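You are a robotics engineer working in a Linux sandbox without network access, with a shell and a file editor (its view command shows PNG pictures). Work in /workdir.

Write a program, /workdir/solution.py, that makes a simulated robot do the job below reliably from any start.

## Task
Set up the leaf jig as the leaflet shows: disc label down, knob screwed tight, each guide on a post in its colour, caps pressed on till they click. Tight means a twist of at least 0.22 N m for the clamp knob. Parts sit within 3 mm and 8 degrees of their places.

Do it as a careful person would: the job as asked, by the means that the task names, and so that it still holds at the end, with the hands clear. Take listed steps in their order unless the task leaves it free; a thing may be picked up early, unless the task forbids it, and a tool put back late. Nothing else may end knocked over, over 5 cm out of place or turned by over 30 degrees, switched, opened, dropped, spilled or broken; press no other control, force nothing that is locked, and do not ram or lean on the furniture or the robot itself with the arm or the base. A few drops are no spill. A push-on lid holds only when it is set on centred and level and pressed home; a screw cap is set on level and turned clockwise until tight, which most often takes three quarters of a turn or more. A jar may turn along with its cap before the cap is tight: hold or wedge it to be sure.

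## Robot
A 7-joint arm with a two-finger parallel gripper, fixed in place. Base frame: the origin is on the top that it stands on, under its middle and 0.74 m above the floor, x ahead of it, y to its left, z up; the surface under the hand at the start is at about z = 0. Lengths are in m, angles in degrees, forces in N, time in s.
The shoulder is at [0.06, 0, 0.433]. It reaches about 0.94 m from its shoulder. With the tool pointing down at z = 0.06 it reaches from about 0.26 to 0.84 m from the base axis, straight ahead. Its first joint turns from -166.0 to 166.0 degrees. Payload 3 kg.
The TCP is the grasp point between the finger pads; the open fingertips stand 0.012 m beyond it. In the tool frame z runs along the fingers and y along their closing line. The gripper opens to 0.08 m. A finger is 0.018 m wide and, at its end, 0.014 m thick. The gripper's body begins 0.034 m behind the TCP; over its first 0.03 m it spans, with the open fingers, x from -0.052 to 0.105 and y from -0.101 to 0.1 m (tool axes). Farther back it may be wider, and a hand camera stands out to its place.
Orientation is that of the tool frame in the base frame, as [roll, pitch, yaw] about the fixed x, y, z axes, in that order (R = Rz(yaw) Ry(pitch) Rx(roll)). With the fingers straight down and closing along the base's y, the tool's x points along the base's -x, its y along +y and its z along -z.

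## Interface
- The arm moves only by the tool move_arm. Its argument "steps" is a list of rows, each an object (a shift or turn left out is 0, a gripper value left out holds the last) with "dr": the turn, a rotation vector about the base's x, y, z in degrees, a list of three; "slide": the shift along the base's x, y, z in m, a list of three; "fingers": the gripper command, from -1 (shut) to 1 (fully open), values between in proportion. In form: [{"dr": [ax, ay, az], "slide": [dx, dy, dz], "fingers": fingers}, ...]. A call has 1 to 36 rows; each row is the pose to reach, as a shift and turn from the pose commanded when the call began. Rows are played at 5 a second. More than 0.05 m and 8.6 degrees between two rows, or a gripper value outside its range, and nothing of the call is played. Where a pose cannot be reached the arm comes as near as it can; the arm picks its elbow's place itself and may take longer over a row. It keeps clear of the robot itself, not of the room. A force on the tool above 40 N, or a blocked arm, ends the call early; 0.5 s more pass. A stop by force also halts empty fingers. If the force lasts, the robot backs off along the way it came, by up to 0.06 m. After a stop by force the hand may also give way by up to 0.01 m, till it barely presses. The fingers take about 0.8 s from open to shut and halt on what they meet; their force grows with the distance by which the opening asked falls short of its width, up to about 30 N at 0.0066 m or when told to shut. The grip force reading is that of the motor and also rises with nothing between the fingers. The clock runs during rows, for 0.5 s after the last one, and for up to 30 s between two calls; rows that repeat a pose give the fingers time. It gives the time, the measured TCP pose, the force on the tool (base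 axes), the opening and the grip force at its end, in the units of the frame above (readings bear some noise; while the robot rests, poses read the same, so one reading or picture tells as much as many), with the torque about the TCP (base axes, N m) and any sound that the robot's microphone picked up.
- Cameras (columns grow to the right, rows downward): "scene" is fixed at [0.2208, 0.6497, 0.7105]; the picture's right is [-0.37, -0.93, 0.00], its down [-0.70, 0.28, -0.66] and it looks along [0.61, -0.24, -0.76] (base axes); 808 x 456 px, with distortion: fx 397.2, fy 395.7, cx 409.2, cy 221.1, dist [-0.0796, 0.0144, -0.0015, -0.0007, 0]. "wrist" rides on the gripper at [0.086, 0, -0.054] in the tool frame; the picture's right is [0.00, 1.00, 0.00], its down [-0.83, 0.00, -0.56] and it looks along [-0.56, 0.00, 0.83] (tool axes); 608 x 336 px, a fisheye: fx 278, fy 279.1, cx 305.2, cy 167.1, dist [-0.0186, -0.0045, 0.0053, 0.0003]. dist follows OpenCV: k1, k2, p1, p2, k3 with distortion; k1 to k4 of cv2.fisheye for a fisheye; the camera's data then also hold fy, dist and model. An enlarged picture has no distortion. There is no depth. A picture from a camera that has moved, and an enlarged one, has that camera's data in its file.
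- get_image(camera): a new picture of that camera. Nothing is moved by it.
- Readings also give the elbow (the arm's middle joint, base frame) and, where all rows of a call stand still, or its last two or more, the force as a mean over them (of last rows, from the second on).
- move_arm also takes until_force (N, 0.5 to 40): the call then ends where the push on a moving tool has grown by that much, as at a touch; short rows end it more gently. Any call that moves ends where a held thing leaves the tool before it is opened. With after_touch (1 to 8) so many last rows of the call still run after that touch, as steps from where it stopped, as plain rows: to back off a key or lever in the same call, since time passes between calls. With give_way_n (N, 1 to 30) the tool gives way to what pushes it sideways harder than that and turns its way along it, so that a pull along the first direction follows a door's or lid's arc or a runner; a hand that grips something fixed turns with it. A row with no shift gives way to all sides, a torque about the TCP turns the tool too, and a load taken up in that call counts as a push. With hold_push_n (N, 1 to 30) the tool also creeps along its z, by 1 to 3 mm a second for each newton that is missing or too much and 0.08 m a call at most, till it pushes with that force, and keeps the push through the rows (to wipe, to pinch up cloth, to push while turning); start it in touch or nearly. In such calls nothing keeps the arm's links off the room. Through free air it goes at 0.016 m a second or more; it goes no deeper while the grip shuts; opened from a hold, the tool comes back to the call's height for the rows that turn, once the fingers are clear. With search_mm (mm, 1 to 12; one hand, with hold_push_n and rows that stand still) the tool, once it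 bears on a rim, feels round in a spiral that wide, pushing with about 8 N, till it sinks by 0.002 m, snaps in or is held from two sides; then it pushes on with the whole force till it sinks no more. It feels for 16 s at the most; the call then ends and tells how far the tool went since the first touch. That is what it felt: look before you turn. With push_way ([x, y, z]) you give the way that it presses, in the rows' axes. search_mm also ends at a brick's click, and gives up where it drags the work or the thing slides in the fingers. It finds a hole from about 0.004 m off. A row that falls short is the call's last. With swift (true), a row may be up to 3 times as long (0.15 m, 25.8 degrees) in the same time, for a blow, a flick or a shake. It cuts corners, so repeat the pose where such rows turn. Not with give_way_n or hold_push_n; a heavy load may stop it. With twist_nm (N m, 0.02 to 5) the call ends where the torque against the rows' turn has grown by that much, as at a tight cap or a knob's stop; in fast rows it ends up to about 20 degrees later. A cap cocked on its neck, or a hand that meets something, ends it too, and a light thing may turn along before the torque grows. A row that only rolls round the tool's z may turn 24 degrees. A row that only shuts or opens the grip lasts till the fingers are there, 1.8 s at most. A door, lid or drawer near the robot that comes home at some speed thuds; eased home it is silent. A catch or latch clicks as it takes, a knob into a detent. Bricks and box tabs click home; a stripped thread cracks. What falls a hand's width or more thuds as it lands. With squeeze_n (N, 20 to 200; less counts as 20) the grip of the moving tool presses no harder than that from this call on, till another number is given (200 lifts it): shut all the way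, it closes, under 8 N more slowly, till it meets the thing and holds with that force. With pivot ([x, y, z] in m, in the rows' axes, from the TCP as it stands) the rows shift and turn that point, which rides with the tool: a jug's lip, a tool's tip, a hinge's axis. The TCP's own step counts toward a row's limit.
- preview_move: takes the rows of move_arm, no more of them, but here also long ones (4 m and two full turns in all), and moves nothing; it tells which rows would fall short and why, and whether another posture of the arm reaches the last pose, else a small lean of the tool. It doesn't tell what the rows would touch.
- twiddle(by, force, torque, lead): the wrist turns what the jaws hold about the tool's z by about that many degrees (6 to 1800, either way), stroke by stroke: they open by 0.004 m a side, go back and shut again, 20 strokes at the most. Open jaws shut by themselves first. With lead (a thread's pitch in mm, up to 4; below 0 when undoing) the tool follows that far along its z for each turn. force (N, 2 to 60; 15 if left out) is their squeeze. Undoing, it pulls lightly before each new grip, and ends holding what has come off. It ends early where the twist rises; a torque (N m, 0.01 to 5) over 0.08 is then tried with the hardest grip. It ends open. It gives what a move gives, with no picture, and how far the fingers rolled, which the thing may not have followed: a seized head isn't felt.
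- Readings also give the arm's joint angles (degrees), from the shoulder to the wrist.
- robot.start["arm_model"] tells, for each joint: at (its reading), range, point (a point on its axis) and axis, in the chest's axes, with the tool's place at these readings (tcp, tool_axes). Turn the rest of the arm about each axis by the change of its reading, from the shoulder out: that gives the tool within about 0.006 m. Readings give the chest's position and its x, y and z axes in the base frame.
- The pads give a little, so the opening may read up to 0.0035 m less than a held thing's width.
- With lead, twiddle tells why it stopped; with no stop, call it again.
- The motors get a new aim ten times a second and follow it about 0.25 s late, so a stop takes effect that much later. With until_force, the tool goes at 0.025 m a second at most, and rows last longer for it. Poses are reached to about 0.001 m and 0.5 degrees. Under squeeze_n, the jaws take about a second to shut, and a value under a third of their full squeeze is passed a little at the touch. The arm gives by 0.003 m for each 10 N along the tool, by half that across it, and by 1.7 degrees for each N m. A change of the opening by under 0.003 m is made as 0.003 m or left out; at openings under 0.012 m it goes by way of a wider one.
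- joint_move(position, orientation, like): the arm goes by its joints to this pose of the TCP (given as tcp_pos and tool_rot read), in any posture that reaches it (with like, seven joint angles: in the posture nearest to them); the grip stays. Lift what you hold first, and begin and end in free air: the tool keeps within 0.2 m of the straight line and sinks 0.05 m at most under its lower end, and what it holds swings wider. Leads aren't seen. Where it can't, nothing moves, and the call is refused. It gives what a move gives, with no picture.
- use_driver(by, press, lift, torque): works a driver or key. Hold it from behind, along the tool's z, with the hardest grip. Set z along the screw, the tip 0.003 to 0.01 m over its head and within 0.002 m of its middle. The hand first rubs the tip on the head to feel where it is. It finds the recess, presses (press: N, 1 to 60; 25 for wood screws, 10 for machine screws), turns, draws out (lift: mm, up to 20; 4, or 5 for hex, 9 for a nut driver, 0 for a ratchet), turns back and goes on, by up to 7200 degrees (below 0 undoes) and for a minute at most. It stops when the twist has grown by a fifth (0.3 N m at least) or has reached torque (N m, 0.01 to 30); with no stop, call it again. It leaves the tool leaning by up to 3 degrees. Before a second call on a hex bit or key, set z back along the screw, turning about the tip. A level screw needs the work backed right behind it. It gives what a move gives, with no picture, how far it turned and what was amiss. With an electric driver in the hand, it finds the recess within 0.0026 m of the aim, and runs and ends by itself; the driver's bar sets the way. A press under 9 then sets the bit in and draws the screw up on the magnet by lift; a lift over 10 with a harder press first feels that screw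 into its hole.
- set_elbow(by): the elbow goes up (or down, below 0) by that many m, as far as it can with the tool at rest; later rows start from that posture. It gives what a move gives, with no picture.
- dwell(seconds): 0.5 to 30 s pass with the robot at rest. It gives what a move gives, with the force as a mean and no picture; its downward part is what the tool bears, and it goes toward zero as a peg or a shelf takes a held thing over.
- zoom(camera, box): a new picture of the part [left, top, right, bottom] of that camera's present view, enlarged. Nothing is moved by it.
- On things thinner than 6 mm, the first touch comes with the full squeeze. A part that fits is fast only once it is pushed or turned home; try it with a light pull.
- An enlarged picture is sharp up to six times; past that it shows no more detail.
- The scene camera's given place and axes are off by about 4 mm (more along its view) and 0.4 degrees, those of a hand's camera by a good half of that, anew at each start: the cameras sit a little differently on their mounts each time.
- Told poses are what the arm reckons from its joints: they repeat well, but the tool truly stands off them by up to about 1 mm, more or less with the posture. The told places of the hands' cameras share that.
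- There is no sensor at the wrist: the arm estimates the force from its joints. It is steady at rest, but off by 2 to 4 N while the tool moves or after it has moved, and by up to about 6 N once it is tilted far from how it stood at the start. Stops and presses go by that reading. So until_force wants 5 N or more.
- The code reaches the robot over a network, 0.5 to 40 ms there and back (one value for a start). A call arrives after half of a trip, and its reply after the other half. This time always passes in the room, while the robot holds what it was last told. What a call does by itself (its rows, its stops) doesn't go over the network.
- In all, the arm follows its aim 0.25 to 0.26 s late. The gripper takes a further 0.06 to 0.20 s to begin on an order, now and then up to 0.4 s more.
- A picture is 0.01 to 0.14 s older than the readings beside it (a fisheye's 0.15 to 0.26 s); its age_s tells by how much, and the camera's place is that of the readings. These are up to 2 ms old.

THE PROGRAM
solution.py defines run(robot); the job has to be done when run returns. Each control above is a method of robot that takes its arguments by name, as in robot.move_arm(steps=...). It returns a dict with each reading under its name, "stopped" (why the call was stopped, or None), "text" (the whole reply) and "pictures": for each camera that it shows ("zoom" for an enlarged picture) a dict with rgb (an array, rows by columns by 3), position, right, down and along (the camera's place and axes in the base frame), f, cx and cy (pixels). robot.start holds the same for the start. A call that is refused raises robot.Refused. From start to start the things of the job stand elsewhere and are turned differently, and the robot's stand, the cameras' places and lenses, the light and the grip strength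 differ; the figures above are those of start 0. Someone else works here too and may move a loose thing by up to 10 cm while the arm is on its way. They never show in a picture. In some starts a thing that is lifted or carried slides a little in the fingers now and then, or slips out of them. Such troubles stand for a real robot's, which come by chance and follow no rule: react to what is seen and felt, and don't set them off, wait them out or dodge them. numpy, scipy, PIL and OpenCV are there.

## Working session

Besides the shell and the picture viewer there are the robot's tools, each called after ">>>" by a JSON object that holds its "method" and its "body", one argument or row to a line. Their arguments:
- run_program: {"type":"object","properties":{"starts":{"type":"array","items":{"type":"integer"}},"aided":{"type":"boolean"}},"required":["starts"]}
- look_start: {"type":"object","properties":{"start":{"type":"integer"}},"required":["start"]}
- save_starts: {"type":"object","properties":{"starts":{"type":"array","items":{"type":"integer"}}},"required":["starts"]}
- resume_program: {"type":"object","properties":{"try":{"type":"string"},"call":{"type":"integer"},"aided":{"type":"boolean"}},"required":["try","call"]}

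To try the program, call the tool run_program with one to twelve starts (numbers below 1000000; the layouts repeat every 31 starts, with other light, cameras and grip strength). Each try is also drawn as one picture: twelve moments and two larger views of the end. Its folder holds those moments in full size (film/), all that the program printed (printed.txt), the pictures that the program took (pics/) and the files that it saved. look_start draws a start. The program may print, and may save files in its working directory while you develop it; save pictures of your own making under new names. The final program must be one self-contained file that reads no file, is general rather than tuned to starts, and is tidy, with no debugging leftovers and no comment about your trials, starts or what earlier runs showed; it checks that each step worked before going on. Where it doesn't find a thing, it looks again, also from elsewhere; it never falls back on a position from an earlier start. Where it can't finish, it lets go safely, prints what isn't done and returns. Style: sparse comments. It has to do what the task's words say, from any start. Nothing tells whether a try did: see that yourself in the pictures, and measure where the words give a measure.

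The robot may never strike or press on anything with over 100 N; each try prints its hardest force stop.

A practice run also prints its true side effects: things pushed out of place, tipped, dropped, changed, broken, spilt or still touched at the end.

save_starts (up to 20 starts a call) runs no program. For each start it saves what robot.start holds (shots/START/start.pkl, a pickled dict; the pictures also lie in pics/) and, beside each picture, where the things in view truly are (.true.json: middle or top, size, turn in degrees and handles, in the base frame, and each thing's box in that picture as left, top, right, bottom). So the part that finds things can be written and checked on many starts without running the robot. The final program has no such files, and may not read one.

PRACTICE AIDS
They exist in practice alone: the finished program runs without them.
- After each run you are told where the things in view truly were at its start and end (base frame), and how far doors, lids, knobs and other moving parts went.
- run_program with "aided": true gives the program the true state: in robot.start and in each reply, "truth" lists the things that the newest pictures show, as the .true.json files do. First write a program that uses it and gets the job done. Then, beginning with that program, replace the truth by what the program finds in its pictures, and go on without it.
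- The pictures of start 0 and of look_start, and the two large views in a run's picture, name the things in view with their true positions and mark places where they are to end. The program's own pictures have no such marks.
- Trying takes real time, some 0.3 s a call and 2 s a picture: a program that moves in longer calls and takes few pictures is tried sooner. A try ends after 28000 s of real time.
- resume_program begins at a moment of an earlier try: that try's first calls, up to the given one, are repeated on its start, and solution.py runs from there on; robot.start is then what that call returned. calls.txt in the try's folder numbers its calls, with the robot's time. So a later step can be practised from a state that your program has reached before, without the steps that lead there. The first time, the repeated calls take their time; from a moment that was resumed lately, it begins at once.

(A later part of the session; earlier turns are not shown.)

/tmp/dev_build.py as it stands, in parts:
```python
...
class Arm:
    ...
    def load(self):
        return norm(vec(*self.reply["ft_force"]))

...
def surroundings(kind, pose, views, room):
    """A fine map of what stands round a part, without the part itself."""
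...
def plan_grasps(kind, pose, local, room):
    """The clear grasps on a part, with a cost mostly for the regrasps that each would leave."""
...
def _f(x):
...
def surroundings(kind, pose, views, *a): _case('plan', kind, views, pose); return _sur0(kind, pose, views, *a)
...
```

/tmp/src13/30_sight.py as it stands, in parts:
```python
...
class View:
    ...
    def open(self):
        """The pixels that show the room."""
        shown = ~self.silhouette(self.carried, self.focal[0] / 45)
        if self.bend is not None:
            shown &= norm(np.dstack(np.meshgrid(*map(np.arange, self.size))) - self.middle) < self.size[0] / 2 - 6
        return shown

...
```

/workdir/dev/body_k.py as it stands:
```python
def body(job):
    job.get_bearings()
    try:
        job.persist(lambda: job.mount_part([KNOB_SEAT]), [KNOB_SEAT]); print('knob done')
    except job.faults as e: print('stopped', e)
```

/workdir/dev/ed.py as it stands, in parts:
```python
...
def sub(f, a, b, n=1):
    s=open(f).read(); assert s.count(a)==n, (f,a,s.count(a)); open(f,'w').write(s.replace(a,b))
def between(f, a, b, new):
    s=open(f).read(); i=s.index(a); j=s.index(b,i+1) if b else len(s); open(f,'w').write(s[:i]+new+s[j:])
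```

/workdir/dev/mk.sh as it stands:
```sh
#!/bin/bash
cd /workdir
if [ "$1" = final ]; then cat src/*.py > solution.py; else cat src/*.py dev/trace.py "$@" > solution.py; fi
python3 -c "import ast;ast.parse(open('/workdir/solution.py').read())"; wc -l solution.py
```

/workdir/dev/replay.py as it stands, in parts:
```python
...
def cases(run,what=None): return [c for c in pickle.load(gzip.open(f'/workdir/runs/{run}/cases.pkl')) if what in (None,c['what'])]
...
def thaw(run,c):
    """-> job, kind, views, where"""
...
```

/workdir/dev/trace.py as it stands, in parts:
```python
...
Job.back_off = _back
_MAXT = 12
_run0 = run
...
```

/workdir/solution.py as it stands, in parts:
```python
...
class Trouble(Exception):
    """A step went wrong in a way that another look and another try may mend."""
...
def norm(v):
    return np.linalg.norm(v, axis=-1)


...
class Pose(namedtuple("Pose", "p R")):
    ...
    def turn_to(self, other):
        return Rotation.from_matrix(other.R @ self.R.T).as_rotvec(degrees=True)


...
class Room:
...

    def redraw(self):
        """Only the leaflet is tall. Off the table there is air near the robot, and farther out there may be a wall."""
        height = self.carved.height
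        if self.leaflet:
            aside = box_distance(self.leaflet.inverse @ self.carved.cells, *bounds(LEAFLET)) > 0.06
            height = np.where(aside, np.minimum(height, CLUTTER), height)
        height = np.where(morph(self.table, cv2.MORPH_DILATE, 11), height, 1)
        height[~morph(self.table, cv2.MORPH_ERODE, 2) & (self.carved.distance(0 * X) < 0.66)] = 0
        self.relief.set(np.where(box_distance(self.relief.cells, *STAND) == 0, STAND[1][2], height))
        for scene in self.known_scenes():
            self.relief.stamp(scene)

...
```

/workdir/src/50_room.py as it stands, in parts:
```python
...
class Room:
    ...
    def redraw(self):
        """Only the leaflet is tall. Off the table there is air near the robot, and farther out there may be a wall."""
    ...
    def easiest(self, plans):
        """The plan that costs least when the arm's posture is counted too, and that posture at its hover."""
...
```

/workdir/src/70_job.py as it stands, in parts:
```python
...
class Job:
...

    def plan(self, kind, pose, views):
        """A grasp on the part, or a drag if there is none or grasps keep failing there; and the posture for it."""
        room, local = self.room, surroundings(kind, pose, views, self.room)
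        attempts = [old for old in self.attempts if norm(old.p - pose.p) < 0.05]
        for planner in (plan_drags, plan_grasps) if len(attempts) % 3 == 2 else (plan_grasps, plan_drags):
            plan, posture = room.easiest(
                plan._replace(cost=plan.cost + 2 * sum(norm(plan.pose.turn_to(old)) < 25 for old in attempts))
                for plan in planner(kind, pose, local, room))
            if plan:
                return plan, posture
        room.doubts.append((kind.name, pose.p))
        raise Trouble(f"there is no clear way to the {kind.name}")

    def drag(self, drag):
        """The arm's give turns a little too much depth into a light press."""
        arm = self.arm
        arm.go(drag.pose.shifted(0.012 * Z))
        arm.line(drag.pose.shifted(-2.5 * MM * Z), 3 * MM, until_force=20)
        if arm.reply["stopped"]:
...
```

View /tmp/m0.png

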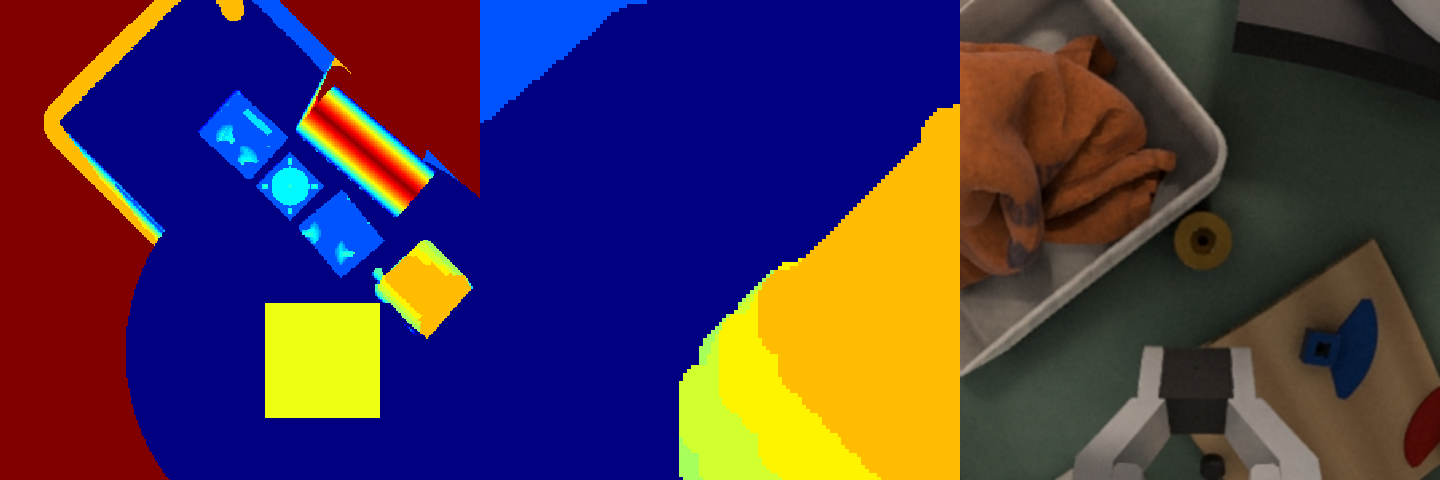

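```bash
cd /workdir/dev; python3 - <<'E'
import glob,json,collections
d=collections.defaultdict(list)
for f in glob.glob('/workdir/shots/*/pics/*scene*.true.json'):
    j=json.load(open(f))
    j=j if isinstance(j,list) else j.get('things',j)
    for t in j:
        c=t.get('centre') or t.get('middle') or t.get('top')
        d[t['name']].append((round(c[2],3),t.get('size')))
for k,v in d.items(): print(k,len(v),v[:2])
E
cat > k2.py <<'E'
exec(open('replay.py').read())
run='044_start211'
for c in cases(run,'plan'):
  for cap in (0.1,0.09,0.08,0.072):
    CLUTTER=cap
    job,kind,views,pose=thaw(run,c)
    local=surroundings(kind,pose,views,job.room)
    g=plan_grasps(kind,pose,local,job.room)
    CLUTTER=0.13; job.room.redraw()
    b=job.room.easiest(g)
    print(cap,len(g),_f(b[0]),b[1])
E
python3 k2.py
```

```text
leaf jig base 31 [(0.029, [0.15, 0.15, 0.059]), (0.029, [0.15, 0.15, 0.059])]
recordable disc 31 [(0.071, [0.118, 0.118, 0.001]), (0.071, [0.118, 0.118, 0.001])]
red arc guide 62 [(0.019, [0.062, 0.075, 0.013]), (0.019, [0.062, 0.075, 0.013])]
blue arc guide 62 [(0.019, [0.056, 0.075, 0.013]), (0.019, [0.056, 0.075, 0.013])]
black post cap 124 [(0.019, [0.018, 0.018, 0.014]), (0.019, [0.018, 0.018, 0.014])]
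clamp knob 31 [(0.029, [0.035, 0.035, 0.033]), (0.029, [0.035, 0.035, 0.033])]
leaf jig leaflet 25 [(0.133, [0.42, 0.193, 0.265]), (0.133, [0.42, 0.193, 0.265])]
jig knob board 26 [(0.006, [0.21, 0.18, 0.012]), (0.006, [0.21, 0.18, 0.012])]
jig disc board 15 [(0.016, [0.21, 0.18, 0.032]), (0.016, [0.21, 0.18, 0.032])]
orange club t-shirt 12 [(0.039, None), (0.039, None)]
shirt basket 9 [(0.033, [0.205, 0.225, 0.065]), (0.033, [0.205, 0.225, 0.065])]
0.1 1 Grasp(<[ 251.1 -130.2   16.5] tilt 150.0@-136 x@-136.0> open 49 inhand <[ 10.    0.  -15.1] tilt 30.9@-180 x@-11.6> cost 15.55) [ 29.2  38.8 -36.7 167.2 -14.7   0.7 -34.3]
0.09 2 Grasp(<[ 251.1 -130.2   16.5] tilt 150.0@-136 x@-136.0> open 49 inhand <[ 10.    0.  -15.1] tilt 30.9@-180 x@-11.6> cost 15.55) [ 29.2  38.8 -36.7 167.2 -14.7   0.7 -34.3]
0.08 2 Grasp(<[ 251.1 -130.2   16.5] tilt 150.0@-136 x@-136.0> open 49 inhand <[ 10.    0.  -15.1] tilt 30.9@-180 x@-11.6> cost 15.55) [ 29.2  38.8 -36.7 167.2 -14.7   0.7 -34.3]
0.072 2 Grasp(<[ 251.1 -130.2   16.5] tilt 150.0@-136 x@-136.0> open 49 inhand <[ 10.    0.  -15.1] tilt 30.9@-180 x@-11.6> cost 15.55) [ 29.2  38.8 -36.7 167.2 -14.7   0.7 -34.3]
0.1 4 Grasp(<[ 251.8 -129.4   16.3] tilt 142.5@-142 x@-141.5> open 49 inhand <[ 12.8   0.  -13.2] tilt 38.2@180 x@114.4> cost 15.79) [ -2.5  30.3 -17.  158.3 -57.9  26.3   2.1]
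0.09 5 Grasp(<[ 250.9 -129.9   16.4] tilt 150.0@-132 x@-131.6> open 49 inhand <[ 10.    0.  -15.1] tilt 30.8@180 x@125.8> cost 14.56) [ 31.6  40.2 -37.3 167.8 -13.1  -1.5 -38. ]
0.08 5 Grasp(<[ 250.9 -129.9   16.4] tilt 150.0@-132 x@-131.6> open 49 inhand <[ 10.    0.  -15.1] tilt 30.8@180 x@125.8> cost 14.56) [ 31.6  40.2 -37.3 167.8 -13.1  -1.5 -38. ]
0.072 5 Grasp(<[ 250.9 -129.9   16.4] tilt 150.0@-132 x@-131.6> open 49 inhand <[ 10.    0.  -15.1] tilt 30.8@180 x@125.8> cost 14.56) [ 31.6  40.2 -37.3 167.8 -13.1  -1.5 -38. ]
```

```bash
cd /workdir/dev; cat > e1.py <<'E'
exec(open('ed.py').read())
sub(R,'''    def redraw(self):''','''    def redraw(self, clutter=CLUTTER):''')
sub(R,'''np.minimum(height, CLUTTER), height)''','''np.minimum(height, clutter), height)''')
between(J,'''    def plan(self, kind, pose, views):''','''        room.doubts.append((kind.name, pose.p))
        raise Trouble(f"there is no clear way to the {kind.name}")''','''    def plan(self, kind, pose, views):
        """A grasp on the part, or a drag if there is none or grasps keep failing there; and the posture for it.

        The hand goes in by touch, so in a tight spot it may count on the clutter being lower than the map allows.
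        """
        room = self.room
        attempts = [old for old in self.attempts if norm(old.p - pose.p) < 0.05]
        planners = (plan_drags, plan_grasps) if len(attempts) % 3 == 2 else (plan_grasps, plan_drags)
        for clutter, planner in product((CLUTTER, 0.09), planners):
            room.redraw(clutter)
            plans = planner(kind, pose, surroundings(kind, pose, views, room), room)
            room.redraw()
            plan, posture = room.easiest(
                plan._replace(cost=plan.cost + 2 * sum(norm(plan.pose.turn_to(old)) < 25 for old in attempts))
                for plan in plans)
            if plan:
                return plan, posture
''')
E
cat ed.py; python3 e1.py; grep -n "def plan(" -A24 ../src/70_job.py; python3 mkresume.py 041_start211 body_k.py; sed -i 's/^_MAXT = 12/_MAXT = 5/' ../solution.py
```

```text
S='/workdir/src/15_shapes.py'; V='/workdir/src/30_sight.py'; R='/workdir/src/50_room.py'; G='/workdir/src/60_grasp.py'; J='/workdir/src/70_job.py'; A='/workdir/src/40_arm.py'; C='/workdir/src/20_chain.py'; B='/workdir/src/10_base.py'
def sub(f, a, b, n=1):
    s=open(f).read(); assert s.count(a)==n, (f,a,s.count(a)); open(f,'w').write(s.replace(a,b))
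def between(f, a, b, new):
    s=open(f).read(); i=s.index(a); j=s.index(b,i+1) if b else len(s); open(f,'w').write(s[:i]+new+s[j:])
81:    def plan(self, kind, pose, views):
82-        """A grasp on the part, or a drag if there is none or grasps keep failing there; and the posture for it.
83-
84-        The hand goes in by touch, so in a tight spot it may count on the clutter being lower than the map allows.
85-        """
86-        room = self.room
87-        attempts = [old for old in self.attempts if norm(old.p - pose.p) < 0.05]
88-        planners = (plan_drags, plan_grasps) if len(attempts) % 3 == 2 else (plan_grasps, plan_drags)
89-        for clutter, planner in product((CLUTTER, 0.09), planners):
90-            room.redraw(clutter)
91-            plans = planner(kind, pose, surroundings(kind, pose, views, room), room)
92-            room.redraw()
93-            plan, posture = room.easiest(
94-                plan._replace(cost=plan.cost + 2 * sum(norm(plan.pose.turn_to(old)) < 25 for old in attempts))
95-                for plan in plans)
96-            if plan:
97-                return plan, posture
98-        room.doubts.append((kind.name, pose.p))
99-        raise Trouble(f"there is no clear way to the {kind.name}")
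100-
101-    def drag(self, drag):
102-        """The arm's give turns a little too much depth into a light press."""
103-        arm = self.arm
104-        arm.go(drag.pose.shifted(0.012 * Z))
105-        arm.line(drag.pose.shifted(-2.5 * MM * Z), 3 * MM, until_force=20)
```

>>> {"method": "resume_program", "body": {
  "try": "040_start211",
  "call": 183,
  "aided": true
}}

```text
start 211: the program ran to its end; ended at 671 s after 182 calls; force stops 0; side effects: none; picture: runs/045_start211/film.png
truly, at the start (base frame, m): leaf jig base middle [0.52, 0.145, 0.029], turned -135.0 degrees; recordable disc middle [0.722, 0.247, 0.071], turned 47.0 degrees; red arc guide middle [0.679, 0.342, 0.019], turned -134.0 degrees; blue arc guide middle [0.612, 0.282, 0.019], turned 137.0 degrees; red arc guide middle [0.374, 0.079, 0.019], turned 88.0 degrees; blue arc guide middle [0.31, -0.027, 0.019], turned -93.0 degrees; black post cap middle [0.574, 0.36, 0.01], turned 34.0 degrees; black post cap middle [0.641, 0.213, 0.019], turned -133.0 degrees; black post cap middle [0.481, -0.036, 0.019], turned 53.0 degrees; black post cap middle [0.407, -0.101, 0.019], turned 120.0 degrees; clamp knob middle [0.336, -0.128, 0.029], turned 107.0 degrees; leaf jig leaflet middle [0.628, -0.09, 0.133], turned -131.0 degrees; jig knob board middle [0.37, -0.016, 0.006], turned -140.0 degrees; jig disc board middle [0.676, 0.288, 0.016], turned -133.0 degrees
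truly, at the end (base frame, m): leaf jig base middle [0.518, 0.145, 0.029], turned -136.0 degrees; recordable disc middle [0.519, 0.144, 0.037], turned 43.0 degrees; red arc guide middle [0.679, 0.342, 0.019], turned -134.0 degrees; blue arc guide middle [0.612, 0.282, 0.019], turned 137.0 degrees; red arc guide middle [0.374, 0.079, 0.019], turned 88.0 degrees; blue arc guide middle [0.31, -0.027, 0.019], turned -93.0 degrees; black post cap middle [0.574, 0.36, 0.01], turned 34.0 degrees; black post cap middle [0.641, 0.213, 0.019], turned -133.0 degrees; black post cap middle [0.481, -0.036, 0.019], turned 53.0 degrees; black post cap middle [0.407, -0.101, 0.019], turned 120.0 degrees; clamp knob middle [0.518, 0.145, 0.054], turned -74.0 degrees; leaf jig leaflet middle [0.628, -0.09, 0.133], turned -131.0 degrees; jig knob board middle [0.37, -0.016, 0.006], turned -140.0 degrees; jig disc board middle [0.676, 0.289, 0.016], turned -133.0 degrees
knob done
calls 182 wall 398 cpu 34
```

```bash
cd /workdir; dev/mk.sh final; ls runs | wc -l; grep -l "disc slipped" runs/*/printed.txt; echo ---; grep -H "Stopped\|Not done" runs/03[3-9]*/printed.txt runs/04*/printed.txt | cut -c1-170; echo ---; for f in runs/0[234]*/trace.txt; do grep -H "! place_disc\|! pick_disc\|! retake_disc" $f; done | cut -c1-200; echo; awk 'length>120' solution.py | wc -l
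```

```text
1884 solution.py
174
---
runs/033_start105/printed.txt:Not done: knob screwed tight; red guide on red post 1; blue guide on blue post 1; red guide on red post 2; blue guide on blue post 2; cap on
runs/033_start122/printed.txt:Not done: knob screwed tight; red guide on red post 1; blue guide on blue post 1; red guide on red post 2; blue guide on blue post 2; cap on
runs/040_start211/printed.txt:Stopped: too many tries failed
runs/040_start211/printed.txt:Not done: knob screwed tight; red guide on red post 1; blue guide on blue post 1; red guide on red post 2; blue guide on blue post 2; cap on
---
runs/036_start133/trace.txt: 105 ! place_disc Trouble("the disc didn't go over the spindle")

0
```

>>> {"method": "run_program", "body": {
  "starts": [159,140,130]
}}

```text
start 159: the program ran to its end; ended at 992 s after 632 calls; force stops 0; side effects: none; picture: runs/046_start159/film.png
truly, at the start (base frame, m): leaf jig base middle [0.265, 0.47, 0.029], turned -90.0 degrees; recordable disc middle [0.337, 0.685, 0.071], turned 90.0 degrees; red arc guide middle [0.2, 0.788, 0.019], turned -23.0 degrees; blue arc guide middle [0.191, 0.603, 0.019], turned 60.0 degrees; red arc guide middle [0.225, 0.34, 0.019], turned -3.0 degrees; blue arc guide middle [0.232, 0.207, 0.019], turned 180.0 degrees; black post cap middle [0.327, 0.775, 0.019], turned 30.0 degrees; black post cap middle [0.308, 0.69, 0.019], turned -176.0 degrees; black post cap middle [0.362, 0.255, 0.019], turned -33.0 degrees; black post cap middle [0.32, 0.325, 0.019], turned 170.0 degrees; clamp knob middle [0.402, 0.167, 0.017], turned -92.0 degrees
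truly, at the end (base frame, m): leaf jig base middle [0.265, 0.468, 0.029], turned -91.0 degrees; recordable disc middle [0.265, 0.468, 0.037], turned 88.0 degrees; red arc guide middle [0.226, 0.509, 0.044], turned 133.0 degrees; blue arc guide middle [0.309, 0.51, 0.044], turned 44.0 degrees; red arc guide middle [0.305, 0.428, 0.044], turned -47.0 degrees; blue arc guide middle [0.222, 0.427, 0.044], turned -136.0 degrees; black post cap middle [0.318, 0.413, 0.058], turned -154.0 degrees; black post cap middle [0.212, 0.524, 0.058], turned 168.0 degrees; black post cap middle [0.321, 0.522, 0.058], turned 36.0 degrees; black post cap middle [0.21, 0.415, 0.058], turned 80.0 degrees; clamp knob middle [0.265, 0.468, 0.054], turned -164.0 degrees; jig disc board middle [0.275, 0.685, 0.016], turned -90.0 degrees; jig knob board middle [0.275, 0.255, 0.006], turned -90.0 degrees; leaf jig leaflet middle [0.539, 0.467, 0.133], turned -85.0 degrees
The leaf jig is set up.

start 140: the program ran to its end; ended at 1244 s after 844 calls; force stops 0; side effects: none; picture: runs/046_start140/film.png
truly, at the start (base frame, m): leaf jig base middle [0.265, 0.37, 0.029], turned -90.0 degrees; recordable disc middle [0.341, 0.584, 0.071], turned 88.0 degrees; red arc guide middle [0.227, 0.726, 0.007], turned -150.0 degrees; blue arc guide middle [0.166, 0.536, 0.013], turned -34.0 degrees; red arc guide middle [0.232, 0.222, 0.019], turned 88.0 degrees; blue arc guide middle [0.232, 0.107, 0.019], turned -180.0 degrees; black post cap middle [0.317, 0.624, 0.019], turned -106.0 degrees; black post cap middle [0.261, 0.536, 0.019], turned 99.0 degrees; black post cap middle [0.378, 0.083, 0.007], turned 80.0 degrees; black post cap middle [0.359, 0.199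, 0.019], turned 3.0 degrees; clamp knob middle [0.405, 0.009, 0.018], turned 179.0 degrees
truly, at the end (base frame, m): leaf jig base middle [0.264, 0.369, 0.029], turned -91.0 degrees; recordable disc middle [0.265, 0.369, 0.037], turned 88.0 degrees; red arc guide middle [0.304, 0.329, 0.044], turned -47.0 degrees; blue arc guide middle [0.308, 0.41, 0.044], turned 44.0 degrees; red arc guide middle [0.225, 0.41, 0.044], turned 134.0 degrees; blue arc guide middle [0.222, 0.327, 0.044], turned -136.0 degrees; black post cap middle [0.209, 0.316, 0.058], turned -176.0 degrees; black post cap middle [0.32, 0.422, 0.058], turned -172.0 degrees; black post cap middle [0.318, 0.314, 0.058], turned -158.0 degrees; black post cap middle [0.211, 0.424, 0.058], turned 123.0 degrees; clamp knob middle [0.264, 0.369, 0.054], turned 39.0 degrees; jig knob board middle [0.275, 0.155, 0.006], turned -90.0 degrees; jig disc board middle [0.28, 0.585, 0.016], turned -92.0 degrees; leaf jig leaflet middle [0.542, 0.341, 0.133], turned -85.0 degrees
Trying again: the disc wasn't found in its rack
Trying again: the red guide has turned in the fingers
The leaf jig is set up.

start 130: the program ran to its end; ended at 1058 s after 680 calls; force stops 0; side effects: none; picture: runs/046_start130/film.png
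truly, at the start (base frame, m): leaf jig base middle [0.265, 0.47, 0.029], turned -90.0 degrees; recordable disc middle [0.334, 0.683, 0.071], turned 91.0 degrees; red arc guide middle [0.231, 0.728, 0.019], turned -179.0 degrees; blue arc guide middle [0.171, 0.638, 0.016], turned -92.0 degrees; red arc guide middle [0.197, 0.328, 0.019], turned -101.0 degrees; blue arc guide middle [0.232, 0.207, 0.019], turned -180.0 degrees; black post cap middle [0.265, 0.8, 0.007], turned 56.0 degrees; black post cap middle [0.347, 0.599, 0.019], turned 119.0 degrees; black post cap middle [0.351, 0.135, 0.009], turned 9.0 degrees; black post cap middle [0.347, 0.242, 0.019], turned -134.0 degrees; clamp knob middle [0.297, 0.179, 0.029], turned -2.0 degrees
truly, at the end (base frame, m): leaf jig base middle [0.264, 0.468, 0.029], turned -92.0 degrees; recordable disc middle [0.265, 0.469, 0.037], turned 89.0 degrees; red arc guide middle [0.303, 0.428, 0.044], turned -47.0 degrees; blue arc guide middle [0.308, 0.51, 0.044], turned 44.0 degrees; red arc guide middle [0.225, 0.51, 0.044], turned 134.0 degrees; blue arc guide middle [0.22, 0.427, 0.044], turned -136.0 degrees; black post cap middle [0.317, 0.412, 0.058], turned -141.0 degrees; black post cap middle [0.32, 0.521, 0.058], turned -31.0 degrees; black post cap middle [0.211, 0.525, 0.058], turned 21.0 degrees; black post cap middle [0.208, 0.416, 0.058], turned -66.0 degrees; clamp knob middle [0.264, 0.468, 0.054], turned 32.0 degrees; leaf jig leaflet middle [0.525, 0.596, 0.133], turned -92.0 degrees; jig knob board middle [0.275, 0.255, 0.006], turned -90.0 degrees; jig disc board middle [0.272, 0.682, 0.016], turned -88.0 degrees
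The leaf jig is set up.
```

>>> {"method": "run_program", "body": {
  "starts": [301,302,303,304,305,306,307,308,309,310,311,312]
}}

```text
start 301: the program ran to its end; ended at 928 s after 590 calls; force stops 0; side effects: none; picture: runs/047_start301/film.png
truly, at the start (base frame, m): leaf jig base middle [0.52, 0.145, 0.029], turned -135.0 degrees; recordable disc middle [0.722, 0.246, 0.071], turned 45.0 degrees; red arc guide middle [0.703, 0.385, 0.019], turned 102.0 degrees; blue arc guide middle [0.583, 0.299, 0.019], turned -134.0 degrees; red arc guide middle [0.386, 0.052, 0.019], turned 138.0 degrees; blue arc guide middle [0.319, -0.017, 0.019], turned 138.0 degrees; black post cap middle [0.697, 0.276, 0.019], turned -98.0 degrees; black post cap middle [0.66, 0.175, 0.019], turned -40.0 degrees; black post cap middle [0.476, 0.039, 0.019], turned -44.0 degrees; black post cap middle [0.345, -0.11, 0.019], turned 111.0 degrees; clamp knob middle [0.389, -0.079, 0.029], turned -46.0 degrees; orange club t-shirt middle [0.214, -0.265, 0.039], its own corners (two of the hem, then the upper outer ends) [[0.135, -0.208, 0.006], [0.186, -0.283, 0.006], [0.221, -0.362, 0.005], [0.246, -0.182, 0.005]], the middle of its top edge [0.31, -0.309, 0.015], 21% lying open; jig knob board middle [0.383, -0.01, 0.006], turned -132.0 degrees; shirt basket middle [0.212, -0.269, 0.033], turned -135.0 degrees
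truly, at the end (base frame, m): leaf jig base middle [0.518, 0.144, 0.029], turned -137.0 degrees; recordable disc middle [0.518, 0.144, 0.037], turned 42.0 degrees; red arc guide middle [0.516, 0.088, 0.044], turned -92.0 degrees; blue arc guide middle [0.459, 0.147, 0.044], turned 178.0 degrees; red arc guide middle [0.521, 0.201, 0.044], turned 88.0 degrees; blue arc guide middle [0.578, 0.143, 0.044], turned -3.0 degrees; black post cap middle [0.595, 0.142, 0.058], turned -88.0 degrees; black post cap middle [0.521, 0.221, 0.058], turned -83.0 degrees; black post cap middle [0.515, 0.067, 0.058], turned -43.0 degrees; black post cap middle [0.441, 0.147, 0.058], turned -179.0 degrees; clamp knob middle [0.518, 0.144, 0.054], turned -26.0 degrees; jig disc board middle [0.679, 0.29, 0.016], turned -135.0 degrees; leaf jig leaflet middle [0.772, 0.035, 0.133], turned -140.0 degrees; jig knob board middle [0.383, -0.01, 0.006], turned -132.0 degrees
Trying again: the cap is no longer where it was
The leaf jig is set up.

start 302: the program ran to its end; ended at 969 s after 616 calls; force stops 0; side effects: none; picture: runs/047_start302/film.png
truly, at the start (base frame, m): leaf jig base middle [0.491, 0.192, 0.029], turned -49.0 degrees; recordable disc middle [0.722, 0.246, 0.071], turned 45.0 degrees; red arc guide middle [0.775, 0.429, 0.007], turned 135.0 degrees; blue arc guide middle [0.614, 0.286, 0.019], turned 135.0 degrees; red arc guide middle [0.396, 0.05, 0.019], turned -3.0 degrees; blue arc guide middle [0.311, -0.029, 0.019], turned -178.0 degrees; black post cap middle [0.708, 0.288, 0.019], turned 6.0 degrees; black post cap middle [0.652, 0.197, 0.019], turned 108.0 degrees; black post cap middle [0.518, 0.011, 0.007], turned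 -170.0 degrees; black post cap middle [0.356, -0.14, 0.019], turned -76.0 degrees; clamp knob middle [0.436, -0.064, 0.029], turned -4.0 degrees; jig knob board middle [0.375, -0.014, 0.006], turned -135.0 degrees; leaf jig leaflet middle [0.73, -0.047, 0.133], turned -139.0 degrees; orange club t-shirt middle [0.214, -0.265, 0.039], its own corners (two of the hem, then the upper outer ends) [[0.135, -0.208, 0.006], [0.186, -0.283, 0.006], [0.221, -0.362, 0.005], [0.246, -0.182, 0.005]], the middle of its top edge [0.31, -0.309, 0.015], 21% lying open; shirt basket middle [0.212, -0.269, 0.033], turned -135.0 degrees
truly, at the end (base frame, m): leaf jig base middle [0.491, 0.191, 0.029], turned -49.0 degrees; recordable disc middle [0.491, 0.191, 0.037], turned 44.0 degrees; red arc guide middle [0.434, 0.194, 0.044], turned 176.0 degrees; blue arc guide middle [0.487, 0.132, 0.044], turned -94.0 degrees; red arc guide middle [0.548, 0.188, 0.044], turned -3.0 degrees; blue arc guide middle [0.495, 0.251, 0.044], turned 86.0 degrees; black post cap middle [0.486, 0.114, 0.058], turned -16.0 degrees; black post cap middle [0.568, 0.186, 0.058], turned -162.0 degrees; black post cap middle [0.414, 0.196, 0.058], turned -160.0 degrees; black post cap middle [0.496, 0.268, 0.058], turned -26.0 degrees; clamp knob middle [0.491, 0.191, 0.054], turned 17.0 degrees; jig disc board middle [0.679, 0.29, 0.016], turned -135.0 degrees; jig knob board middle [0.375, -0.014, 0.006], turned -135.0 degrees; leaf jig leaflet middle [0.73, -0.047, 0.133], turned -139.0 degrees
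Trying again: the red guide is no longer where it was
The leaf jig is set up.

start 303: the program ran to its end; ended at 951 s after 596 calls; force stops 0; side effects: none; picture: runs/047_start303/film.png
truly, at the start (base frame, m): leaf jig base middle [0.265, 0.47, 0.029], turned -90.0 degrees; recordable disc middle [0.336, 0.685, 0.071], turned 90.0 degrees; red arc guide middle [0.243, 0.786, 0.019], turned -29.0 degrees; blue arc guide middle [0.232, 0.637, 0.019], turned -180.0 degrees; red arc guide middle [0.229, 0.312, 0.019], turned 1.0 degrees; blue arc guide middle [0.233, 0.215, 0.019], turned 178.0 degrees; black post cap middle [0.175, 0.623, 0.007], turned -176.0 degrees; black post cap middle [0.347, 0.588, 0.019], turned -2.0 degrees; black post cap middle [0.329, 0.145, 0.007], turned 34.0 degrees; black post cap middle [0.353, 0.199, 0.019], turned -67.0 degrees; clamp knob middle [0.399, 0.257, 0.018], turned -94.0 degrees; jig disc board middle [0.275, 0.685, 0.016], turned -90.0 degrees; jig knob board middle [0.278, 0.261, 0.006], turned -92.0 degrees; leaf jig leaflet middle [0.524, 0.549, 0.133], turned -79.0 degrees
truly, at the end (base frame, m): leaf jig base middle [0.265, 0.469, 0.029], turned -90.0 degrees; recordable disc middle [0.264, 0.469, 0.037], turned 90.0 degrees; red arc guide middle [0.225, 0.509, 0.044], turned 135.0 degrees; blue arc guide middle [0.222, 0.427, 0.044], turned -135.0 degrees; red arc guide middle [0.305, 0.429, 0.044], turned -45.0 degrees; blue arc guide middle [0.307, 0.512, 0.044], turned 45.0 degrees; black post cap middle [0.21, 0.523, 0.058], turned 175.0 degrees; black post cap middle [0.319, 0.523, 0.058], turned 176.0 degrees; black post cap middle [0.319, 0.414, 0.058], turned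 -123.0 degrees; black post cap middle [0.21, 0.414, 0.058], turned 6.0 degrees; clamp knob middle [0.265, 0.469, 0.054], turned 19.0 degrees; leaf jig leaflet middle [0.524, 0.549, 0.133], turned -79.0 degrees; jig disc board middle [0.274, 0.685, 0.016], turned -90.0 degrees; jig knob board middle [0.278, 0.261, 0.006], turned -92.0 degrees
The leaf jig is set up.

start 304: the program ran to its end; ended at 1064 s after 672 calls; force stops 0; side effects: none; picture: runs/047_start304/film.png
truly, at the start (base frame, m): leaf jig base middle [0.52, 0.145, 0.029], turned -135.0 degrees; recordable disc middle [0.722, 0.247, 0.071], turned 47.0 degrees; red arc guide middle [0.679, 0.342, 0.019], turned -134.0 degrees; blue arc guide middle [0.612, 0.282, 0.019], turned 137.0 degrees; red arc guide middle [0.374, 0.079, 0.019], turned 88.0 degrees; blue arc guide middle [0.31, -0.027, 0.019], turned -93.0 degrees; black post cap middle [0.574, 0.36, 0.01], turned 34.0 degrees; black post cap middle [0.641, 0.213, 0.019], turned -133.0 degrees; black post cap middle [0.481, -0.036, 0.019], turned 53.0 degrees; black post cap middle [0.407, -0.101, 0.019], turned 120.0 degrees; clamp knob middle [0.336, -0.128, 0.029], turned 107.0 degrees; leaf jig leaflet middle [0.628, -0.09, 0.133], turned -131.0 degrees; jig knob board middle [0.37, -0.016, 0.006], turned -140.0 degrees; orange club t-shirt middle [0.214, -0.265, 0.039], its own corners (two of the hem, then the upper outer ends) [[0.135, -0.208, 0.006], [0.186, -0.283, 0.006], [0.221, -0.362, 0.005], [0.246, -0.182, 0.005]], the middle of its top edge [0.31, -0.309, 0.015], 21% lying open; shirt basket middle [0.212, -0.269, 0.033], turned -135.0 degrees
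truly, at the end (base frame, m): leaf jig base middle [0.519, 0.144, 0.029], turned -136.0 degrees; recordable disc middle [0.519, 0.144, 0.037], turned 43.0 degrees; red arc guide middle [0.52, 0.201, 0.044], turned 89.0 degrees; blue arc guide middle [0.579, 0.143, 0.044], turned -1.0 degrees; red arc guide middle [0.517, 0.088, 0.044], turned -92.0 degrees; blue arc guide middle [0.459, 0.146, 0.044], turned 179.0 degrees; black post cap middle [0.596, 0.142, 0.058], turned 0.0 degrees; black post cap middle [0.517, 0.067, 0.058], turned -116.0 degrees; black post cap middle [0.52, 0.221, 0.058], turned 38.0 degrees; black post cap middle [0.442, 0.146, 0.058], turned 143.0 degrees; clamp knob middle [0.519, 0.144, 0.054], turned 145.0 degrees; jig disc board middle [0.676, 0.288, 0.016], turned -133.0 degrees; leaf jig leaflet middle [0.628, -0.09, 0.133], turned -131.0 degrees; jig knob board middle [0.37, -0.016, 0.006], turned -140.0 degrees
Trying again: the blue guide is no longer where it was
The leaf jig is set up.

start 305: the program ran to its end; ended at 1052 s after 659 calls; force stops 0; side effects: none; picture: runs/047_start305/film.png
truly, at the start (base frame, m): leaf jig base middle [0.265, 0.37, 0.029], turned -90.0 degrees; recordable disc middle [0.336, 0.581, 0.071], turned 93.0 degrees; red arc guide middle [0.204, 0.701, 0.014], turned 85.0 degrees; blue arc guide middle [0.24, 0.577, 0.019], turned 86.0 degrees; red arc guide middle [0.256, 0.207, 0.019], turned 95.0 degrees; blue arc guide middle [0.232, 0.106, 0.019], turned -179.0 degrees; black post cap middle [0.314, 0.521, 0.019], turned 167.0 degrees; black post cap middle [0.174, 0.566, 0.007], turned -111.0 degrees; black post cap middle [0.361, 0.136, 0.019], turned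 -13.0 degrees; black post cap middle [0.332, 0.285, 0.01], turned -122.0 degrees; clamp knob middle [0.354, 0.065, 0.029], turned 174.0 degrees; jig disc board middle [0.275, 0.578, 0.016], turned -87.0 degrees
truly, at the end (base frame, m): leaf jig base middle [0.265, 0.369, 0.029], turned -90.0 degrees; recordable disc middle [0.265, 0.369, 0.037], turned 89.0 degrees; red arc guide middle [0.305, 0.329, 0.044], turned -45.0 degrees; blue arc guide middle [0.307, 0.412, 0.044], turned 45.0 degrees; red arc guide middle [0.225, 0.41, 0.044], turned 135.0 degrees; blue arc guide middle [0.222, 0.327, 0.044], turned -135.0 degrees; black post cap middle [0.211, 0.424, 0.058], turned -163.0 degrees; black post cap middle [0.32, 0.424, 0.058], turned -90.0 degrees; black post cap middle [0.319, 0.315, 0.058], turned 93.0 degrees; black post cap middle [0.21, 0.315, 0.058], turned -66.0 degrees; clamp knob middle [0.265, 0.369, 0.054], turned -156.0 degrees; jig knob board middle [0.275, 0.155, 0.006], turned -89.0 degrees; jig disc board middle [0.274, 0.578, 0.016], turned -87.0 degrees; leaf jig leaflet middle [0.529, 0.266, 0.133], turned -97.0 degrees
Trying again: the knob is no longer where it was
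Trying again: there is no room to set the cap down
The leaf jig is set up.

start 306: the program ran to its end; ended at 965 s after 612 calls; force stops 0; side effects: none; picture: runs/047_start306/film.png
truly, at the start (base frame, m): leaf jig base middle [0.243, 0.473, 0.029], turned -93.0 degrees; recordable disc middle [0.345, 0.691, 0.071], turned 86.0 degrees; red arc guide middle [0.212, 0.78, 0.019], turned -89.0 degrees; blue arc guide middle [0.195, 0.633, 0.019], turned 131.0 degrees; red arc guide middle [0.235, 0.303, 0.019], turned -180.0 degrees; blue arc guide middle [0.232, 0.207, 0.019], turned -180.0 degrees; black post cap middle [0.322, 0.718, 0.019], turned -1.0 degrees; black post cap middle [0.273, 0.681, 0.019], turned -154.0 degrees; black post cap middle [0.174, 0.308, 0.007], turned 151.0 degrees; black post cap middle [0.182, 0.37, 0.007], turned 112.0 degrees; clamp knob middle [0.341, 0.227, 0.029], turned 46.0 degrees; jig knob board middle [0.275, 0.255, 0.006], turned -90.0 degrees; jig disc board middle [0.283, 0.695, 0.016], turned -94.0 degrees; leaf jig leaflet middle [0.519, 0.405, 0.133], turned -84.0 degrees
truly, at the end (base frame, m): leaf jig base middle [0.243, 0.472, 0.029], turned -94.0 degrees; recordable disc middle [0.243, 0.472, 0.037], turned 84.0 degrees; red arc guide middle [0.28, 0.429, 0.044], turned -50.0 degrees; blue arc guide middle [0.288, 0.511, 0.044], turned 40.0 degrees; red arc guide middle [0.206, 0.514, 0.044], turned 130.0 degrees; blue arc guide middle [0.197, 0.432, 0.044], turned -139.0 degrees; black post cap middle [0.193, 0.53, 0.058], turned -17.0 degrees; black post cap middle [0.301, 0.522, 0.058], turned -164.0 degrees; black post cap middle [0.184, 0.422, 0.058], turned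 119.0 degrees; black post cap middle [0.293, 0.413, 0.058], turned 112.0 degrees; clamp knob middle [0.243, 0.472, 0.054], turned 71.0 degrees; jig disc board middle [0.283, 0.695, 0.016], turned -94.0 degrees; jig knob board middle [0.275, 0.255, 0.006], turned -90.0 degrees; leaf jig leaflet middle [0.519, 0.405, 0.133], turned -84.0 degrees
Trying again: the cap is no longer where it was
The leaf jig is set up.

start 307: the program ran to its end; ended at 996 s after 628 calls; force stops 0; side effects: none; picture: runs/047_start307/film.png
truly, at the start (base frame, m): leaf jig base middle [0.52, 0.145, 0.029], turned -135.0 degrees; recordable disc middle [0.722, 0.246, 0.071], turned 45.0 degrees; red arc guide middle [0.766, 0.418, 0.007], turned 173.0 degrees; blue arc guide middle [0.584, 0.307, 0.019], turned 81.0 degrees; red arc guide middle [0.386, 0.058, 0.019], turned 133.0 degrees; blue arc guide middle [0.313, -0.004, 0.019], turned 133.0 degrees; black post cap middle [0.649, 0.402, 0.007], turned 35.0 degrees; black post cap middle [0.643, 0.23, 0.019], turned 120.0 degrees; black post cap middle [0.473, -0.017, 0.019], turned -77.0 degrees; black post cap middle [0.34, -0.133, 0.007], turned 139.0 degrees; clamp knob middle [0.405, -0.065, 0.029], turned 125.0 degrees; jig knob board middle [0.378, -0.003, 0.006], turned -137.0 degrees; jig disc board middle [0.679, 0.29, 0.016], turned -135.0 degrees; leaf jig leaflet middle [0.732, 0.008, 0.133], turned -136.0 degrees
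truly, at the end (base frame, m): leaf jig base middle [0.518, 0.145, 0.029], turned -136.0 degrees; recordable disc middle [0.518, 0.144, 0.037], turned 44.0 degrees; red arc guide middle [0.518, 0.088, 0.044], turned -91.0 degrees; blue arc guide middle [0.458, 0.146, 0.044], turned 179.0 degrees; red arc guide middle [0.519, 0.201, 0.044], turned 90.0 degrees; blue arc guide middle [0.578, 0.144, 0.044], turned -1.0 degrees; black post cap middle [0.441, 0.146, 0.058], turned 67.0 degrees; black post cap middle [0.519, 0.222, 0.058], turned 121.0 degrees; black post cap middle [0.595, 0.143, 0.058], turned 71.0 degrees; black post cap middle [0.517, 0.068, 0.058], turned -15.0 degrees; clamp knob middle [0.518, 0.145, 0.054], turned 139.0 degrees; leaf jig leaflet middle [0.732, 0.008, 0.133], turned -136.0 degrees; jig knob board middle [0.378, -0.003, 0.006], turned -137.0 degrees; jig disc board middle [0.679, 0.29, 0.016], turned -135.0 degrees
Trying again: the blue guide is no longer where it was
The leaf jig is set up.

start 308: the program ran to its end; ended at 1027 s after 640 calls; force stops 0; side effects: none; picture: runs/047_start308/film.png
truly, at the start (base frame, m): leaf jig base middle [0.196, 0.477, 0.029], turned -9.0 degrees; recordable disc middle [0.336, 0.685, 0.071], turned 90.0 degrees; red arc guide middle [0.216, 0.777, 0.019], turned -69.0 degrees; blue arc guide middle [0.225, 0.636, 0.019], turned 32.0 degrees; red arc guide middle [0.225, 0.318, 0.019], turned -49.0 degrees; blue arc guide middle [0.232, 0.207, 0.019], turned -180.0 degrees; black post cap middle [0.302, 0.613, 0.019], turned 100.0 degrees; black post cap middle [0.308, 0.722, 0.019], turned 73.0 degrees; black post cap middle [0.378, 0.268, 0.007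], turned 103.0 degrees; black post cap middle [0.285, 0.173, 0.019], turned 154.0 degrees; clamp knob middle [0.426, 0.085, 0.017], turned 116.0 degrees; orange club t-shirt middle [0.339, -0.036, 0.039], its own corners (two of the hem, then the upper outer ends) [[0.242, -0.052, 0.006], [0.331, -0.069, 0.006], [0.412, -0.1, 0.005], [0.303, 0.045, 0.005]], the middle of its top edge [0.438, 0.0, 0.015], 21% lying open; shirt basket middle [0.34, -0.04, 0.033], turned -90.0 degrees; jig knob board middle [0.275, 0.255, 0.006], turned -90.0 degrees
truly, at the end (base frame, m): leaf jig base middle [0.196, 0.475, 0.029], turned -10.0 degrees; recordable disc middle [0.196, 0.475, 0.037], turned 79.0 degrees; red arc guide middle [0.243, 0.508, 0.044], turned 34.0 degrees; blue arc guide middle [0.23, 0.426, 0.044], turned -56.0 degrees; red arc guide middle [0.15, 0.443, 0.044], turned -145.0 degrees; blue arc guide middle [0.162, 0.525, 0.044], turned 125.0 degrees; black post cap middle [0.26, 0.519, 0.058], turned 93.0 degrees; black post cap middle [0.133, 0.431, 0.058], turned 83.0 degrees; black post cap middle [0.152, 0.538, 0.058], turned 100.0 degrees; black post cap middle [0.24, 0.412, 0.058], turned 143.0 degrees; clamp knob middle [0.196, 0.475, 0.054], turned 41.0 degrees; jig knob board middle [0.275, 0.255, 0.006], turned -90.0 degrees; jig disc board middle [0.274, 0.685, 0.016], turned -90.0 degrees; leaf jig leaflet middle [0.529, 0.56, 0.133], turned -103.0 degrees
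The leaf jig is set up.

start 309: the program ran to its end; ended at 1154 s after 735 calls; force stops 0; side effects: none; picture: runs/047_start309/film.png
truly, at the start (base frame, m): leaf jig base middle [0.52, 0.145, 0.029], turned -135.0 degrees; recordable disc middle [0.722, 0.246, 0.071], turned 45.0 degrees; red arc guide middle [0.741, 0.459, 0.007], turned 173.0 degrees; blue arc guide middle [0.579, 0.275, 0.019], turned -180.0 degrees; red arc guide middle [0.381, 0.048, 0.019], turned 135.0 degrees; blue arc guide middle [0.31, -0.018, 0.019], turned 135.0 degrees; black post cap middle [0.706, 0.272, 0.019], turned 148.0 degrees; black post cap middle [0.655, 0.249, 0.019], turned 105.0 degrees; black post cap middle [0.49, 0.054, 0.01], turned -94.0 degrees; black post cap middle [0.426, -0.081, 0.019], turned -108.0 degrees; clamp knob middle [0.37, -0.115, 0.029], turned -11.0 degrees; leaf jig leaflet middle [0.657, -0.075, 0.133], turned -144.0 degrees; jig knob board middle [0.375, -0.014, 0.006], turned -135.0 degrees; jig disc board middle [0.679, 0.29, 0.016], turned -135.0 degrees
truly, at the end (base frame, m): leaf jig base middle [0.519, 0.144, 0.029], turned -136.0 degrees; recordable disc middle [0.519, 0.144, 0.037], turned 44.0 degrees; red arc guide middle [0.519, 0.087, 0.044], turned -91.0 degrees; blue arc guide middle [0.46, 0.145, 0.044], turned 180.0 degrees; red arc guide middle [0.52, 0.201, 0.044], turned 90.0 degrees; blue arc guide middle [0.579, 0.144, 0.044], turned -1.0 degrees; black post cap middle [0.596, 0.143, 0.058], turned 177.0 degrees; black post cap middle [0.518, 0.067, 0.058], turned 88.0 degrees; black post cap middle [0.52, 0.221, 0.058], turned 86.0 degrees; black post cap middle [0.442,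 0.145, 0.058], turned -73.0 degrees; clamp knob middle [0.519, 0.144, 0.054], turned 6.0 degrees; jig knob board middle [0.375, -0.014, 0.006], turned -135.0 degrees; jig disc board middle [0.678, 0.29, 0.016], turned -135.0 degrees; leaf jig leaflet middle [0.657, -0.075, 0.133], turned -144.0 degrees
The leaf jig is set up.

start 310: the program ran to its end; ended at 1155 s after 764 calls; force stops 0; side effects: none; picture: runs/047_start310/film.png
truly, at the start (base frame, m): leaf jig base middle [0.52, 0.145, 0.029], turned -135.0 degrees; recordable disc middle [0.722, 0.246, 0.071], turned 45.0 degrees; red arc guide middle [0.747, 0.401, 0.014], turned -46.0 degrees; blue arc guide middle [0.59, 0.273, 0.019], turned -99.0 degrees; red arc guide middle [0.422, 0.031, 0.019], turned -132.0 degrees; blue arc guide middle [0.325, -0.032, 0.019], turned 143.0 degrees; black post cap middle [0.779, 0.353, 0.007], turned -5.0 degrees; black post cap middle [0.64, 0.216, 0.019], turned -135.0 degrees; black post cap middle [0.541, -0.033, 0.009], turned -137.0 degrees; black post cap middle [0.402, -0.133, 0.009], turned -138.0 degrees; clamp knob middle [0.438, -0.069, 0.029], turned 9.0 degrees
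truly, at the end (base frame, m): leaf jig base middle [0.519, 0.144, 0.029], turned -136.0 degrees; recordable disc middle [0.519, 0.144, 0.037], turned 44.0 degrees; red arc guide middle [0.52, 0.201, 0.044], turned 89.0 degrees; blue arc guide middle [0.579, 0.143, 0.044], turned 0.0 degrees; red arc guide middle [0.518, 0.087, 0.044], turned -90.0 degrees; blue arc guide middle [0.459, 0.145, 0.044], turned 180.0 degrees; black post cap middle [0.518, 0.067, 0.058], turned 141.0 degrees; black post cap middle [0.442, 0.145, 0.058], turned -155.0 degrees; black post cap middle [0.596, 0.143, 0.058], turned -22.0 degrees; black post cap middle [0.52, 0.221, 0.058], turned 130.0 degrees; clamp knob middle [0.519, 0.144, 0.054], turned 23.0 degrees; leaf jig leaflet middle [0.688, -0.052, 0.133], turned -143.0 degrees; jig disc board middle [0.679, 0.29, 0.016], turned -135.0 degrees; jig knob board middle [0.375, -0.014, 0.006], turned -135.0 degrees
The leaf jig is set up.

start 311: the program ran to its end; ended at 2427 s after 1718 calls; force stops 0; side effects: none; picture: runs/047_start311/film.png
truly, at the start (base frame, m): leaf jig base middle [0.265, 0.42, 0.029], turned -90.0 degrees; recordable disc middle [0.336, 0.635, 0.071], turned 90.0 degrees; red arc guide middle [0.182, 0.692, 0.019], turned -33.0 degrees; blue arc guide middle [0.179, 0.578, 0.017], turned -56.0 degrees; red arc guide middle [0.249, 0.271, 0.019], turned -153.0 degrees; blue arc guide middle [0.232, 0.157, 0.019], turned -180.0 degrees; black post cap middle [0.342, 0.751, 0.007], turned 162.0 degrees; black post cap middle [0.328, 0.548, 0.019], turned 150.0 degrees; black post cap middle [0.383, 0.245, 0.009], turned -88.0 degrees; black post cap middle [0.376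, 0.217, 0.007], turned 146.0 degrees; clamp knob middle [0.335, 0.167, 0.029], turned -99.0 degrees; jig disc board middle [0.275, 0.635, 0.016], turned -90.0 degrees; leaf jig leaflet middle [0.518, 0.439, 0.133], turned -94.0 degrees; jig knob board middle [0.275, 0.205, 0.006], turned -90.0 degrees
truly, at the end (base frame, m): leaf jig base middle [0.265, 0.419, 0.029], turned -90.0 degrees; recordable disc middle [0.265, 0.419, 0.037], turned 89.0 degrees; red arc guide middle [0.305, 0.38, 0.044], turned -45.0 degrees; blue arc guide middle [0.223, 0.377, 0.044], turned -135.0 degrees; red arc guide middle [0.225, 0.459, 0.044], turned 135.0 degrees; blue arc guide middle [0.308, 0.462, 0.044], turned 45.0 degrees; black post cap middle [0.426, 0.78, 0.007], turned 163.0 degrees; black post cap middle [0.319, 0.474, 0.058], turned 150.0 degrees; black post cap middle [0.21, 0.365, 0.058], turned 138.0 degrees; black post cap middle [0.21, 0.474, 0.058], turned -147.0 degrees; clamp knob middle [0.265, 0.419, 0.054], turned -81.0 degrees; jig disc board middle [0.274, 0.635, 0.016], turned -90.0 degrees; mug middle [0.52, 0.95, 0.048], turned 130.0 degrees; leaf jig leaflet middle [0.518, 0.439, 0.133], turned -94.0 degrees
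Trying again: the cap is no longer where it was
Trying again: there is no clear way to the cap
Trying again: there is no clear way to the cap
Trying again: no cap was found
Trying again: there is no room to look
Trying again: there is no clear way to the cap
Trying again: no cap was found
Trying again: there is no room to look
Trying again: there is no clear way to the cap
Trying again: no cap was found
Trying again: there is no room to look
Trying again: there is no clear way to the cap
Trying again: no cap was found
Trying again: there is no room to look
Trying again: there is no clear way to the cap
Stopped: too many tries failed
Not done: cap on red post 2

start 312: the program ran to its end; ended at 1309 s after 856 calls; force stops 0; side effects: none; picture: runs/047_start312/film.png
truly, at the start (base frame, m): leaf jig base middle [0.265, 0.47, 0.029], turned -90.0 degrees; recordable disc middle [0.336, 0.685, 0.071], turned 90.0 degrees; red arc guide middle [0.198, 0.791, 0.019], turned 144.0 degrees; blue arc guide middle [0.261, 0.636, 0.019], turned 176.0 degrees; red arc guide middle [0.229, 0.312, 0.019], turned 27.0 degrees; blue arc guide middle [0.232, 0.207, 0.019], turned -180.0 degrees; black post cap middle [0.291, 0.725, 0.019], turned 151.0 degrees; black post cap middle [0.339, 0.78, 0.019], turned 76.0 degrees; black post cap middle [0.329, 0.229, 0.019], turned -35.0 degrees; black post cap middle [0.363, 0.193, 0.019], turned -83.0 degrees; clamp knob middle [0.366, 0.09, 0.017], turned -146.0 degrees; leaf jig leaflet middle [0.54, 0.47, 0.133], turned -88.0 degrees; jig disc board middle [0.275, 0.685, 0.016], turned -90.0 degrees; jig knob board middle [0.275, 0.255, 0.006], turned -90.0 degrees
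truly, at the end (base frame, m): leaf jig base middle [0.265, 0.469, 0.029], turned -90.0 degrees; recordable disc middle [0.265, 0.469, 0.037], turned 89.0 degrees; red arc guide middle [0.225, 0.509, 0.044], turned 135.0 degrees; blue arc guide middle [0.222, 0.427, 0.044], turned -135.0 degrees; red arc guide middle [0.305, 0.429, 0.044], turned -45.0 degrees; blue arc guide middle [0.308, 0.511, 0.044], turned 45.0 degrees; black post cap middle [0.21, 0.524, 0.058], turned 122.0 degrees; black post cap middle [0.319, 0.414, 0.058], turned -66.0 degrees; black post cap middle [0.21, 0.415, 0.058], turned 39.0 degrees; black post cap middle [0.319, 0.523, 0.058], turned -56.0 degrees; clamp knob middle [0.265, 0.469, 0.054], turned -143.0 degrees; leaf jig leaflet middle [0.54, 0.47, 0.133], turned -88.0 degrees; jig disc board middle [0.275, 0.685, 0.016], turned -90.0 degrees; jig knob board middle [0.275, 0.255, 0.006], turned -90.0 degrees
Trying again: no knob was found
The leaf jig is set up.
```

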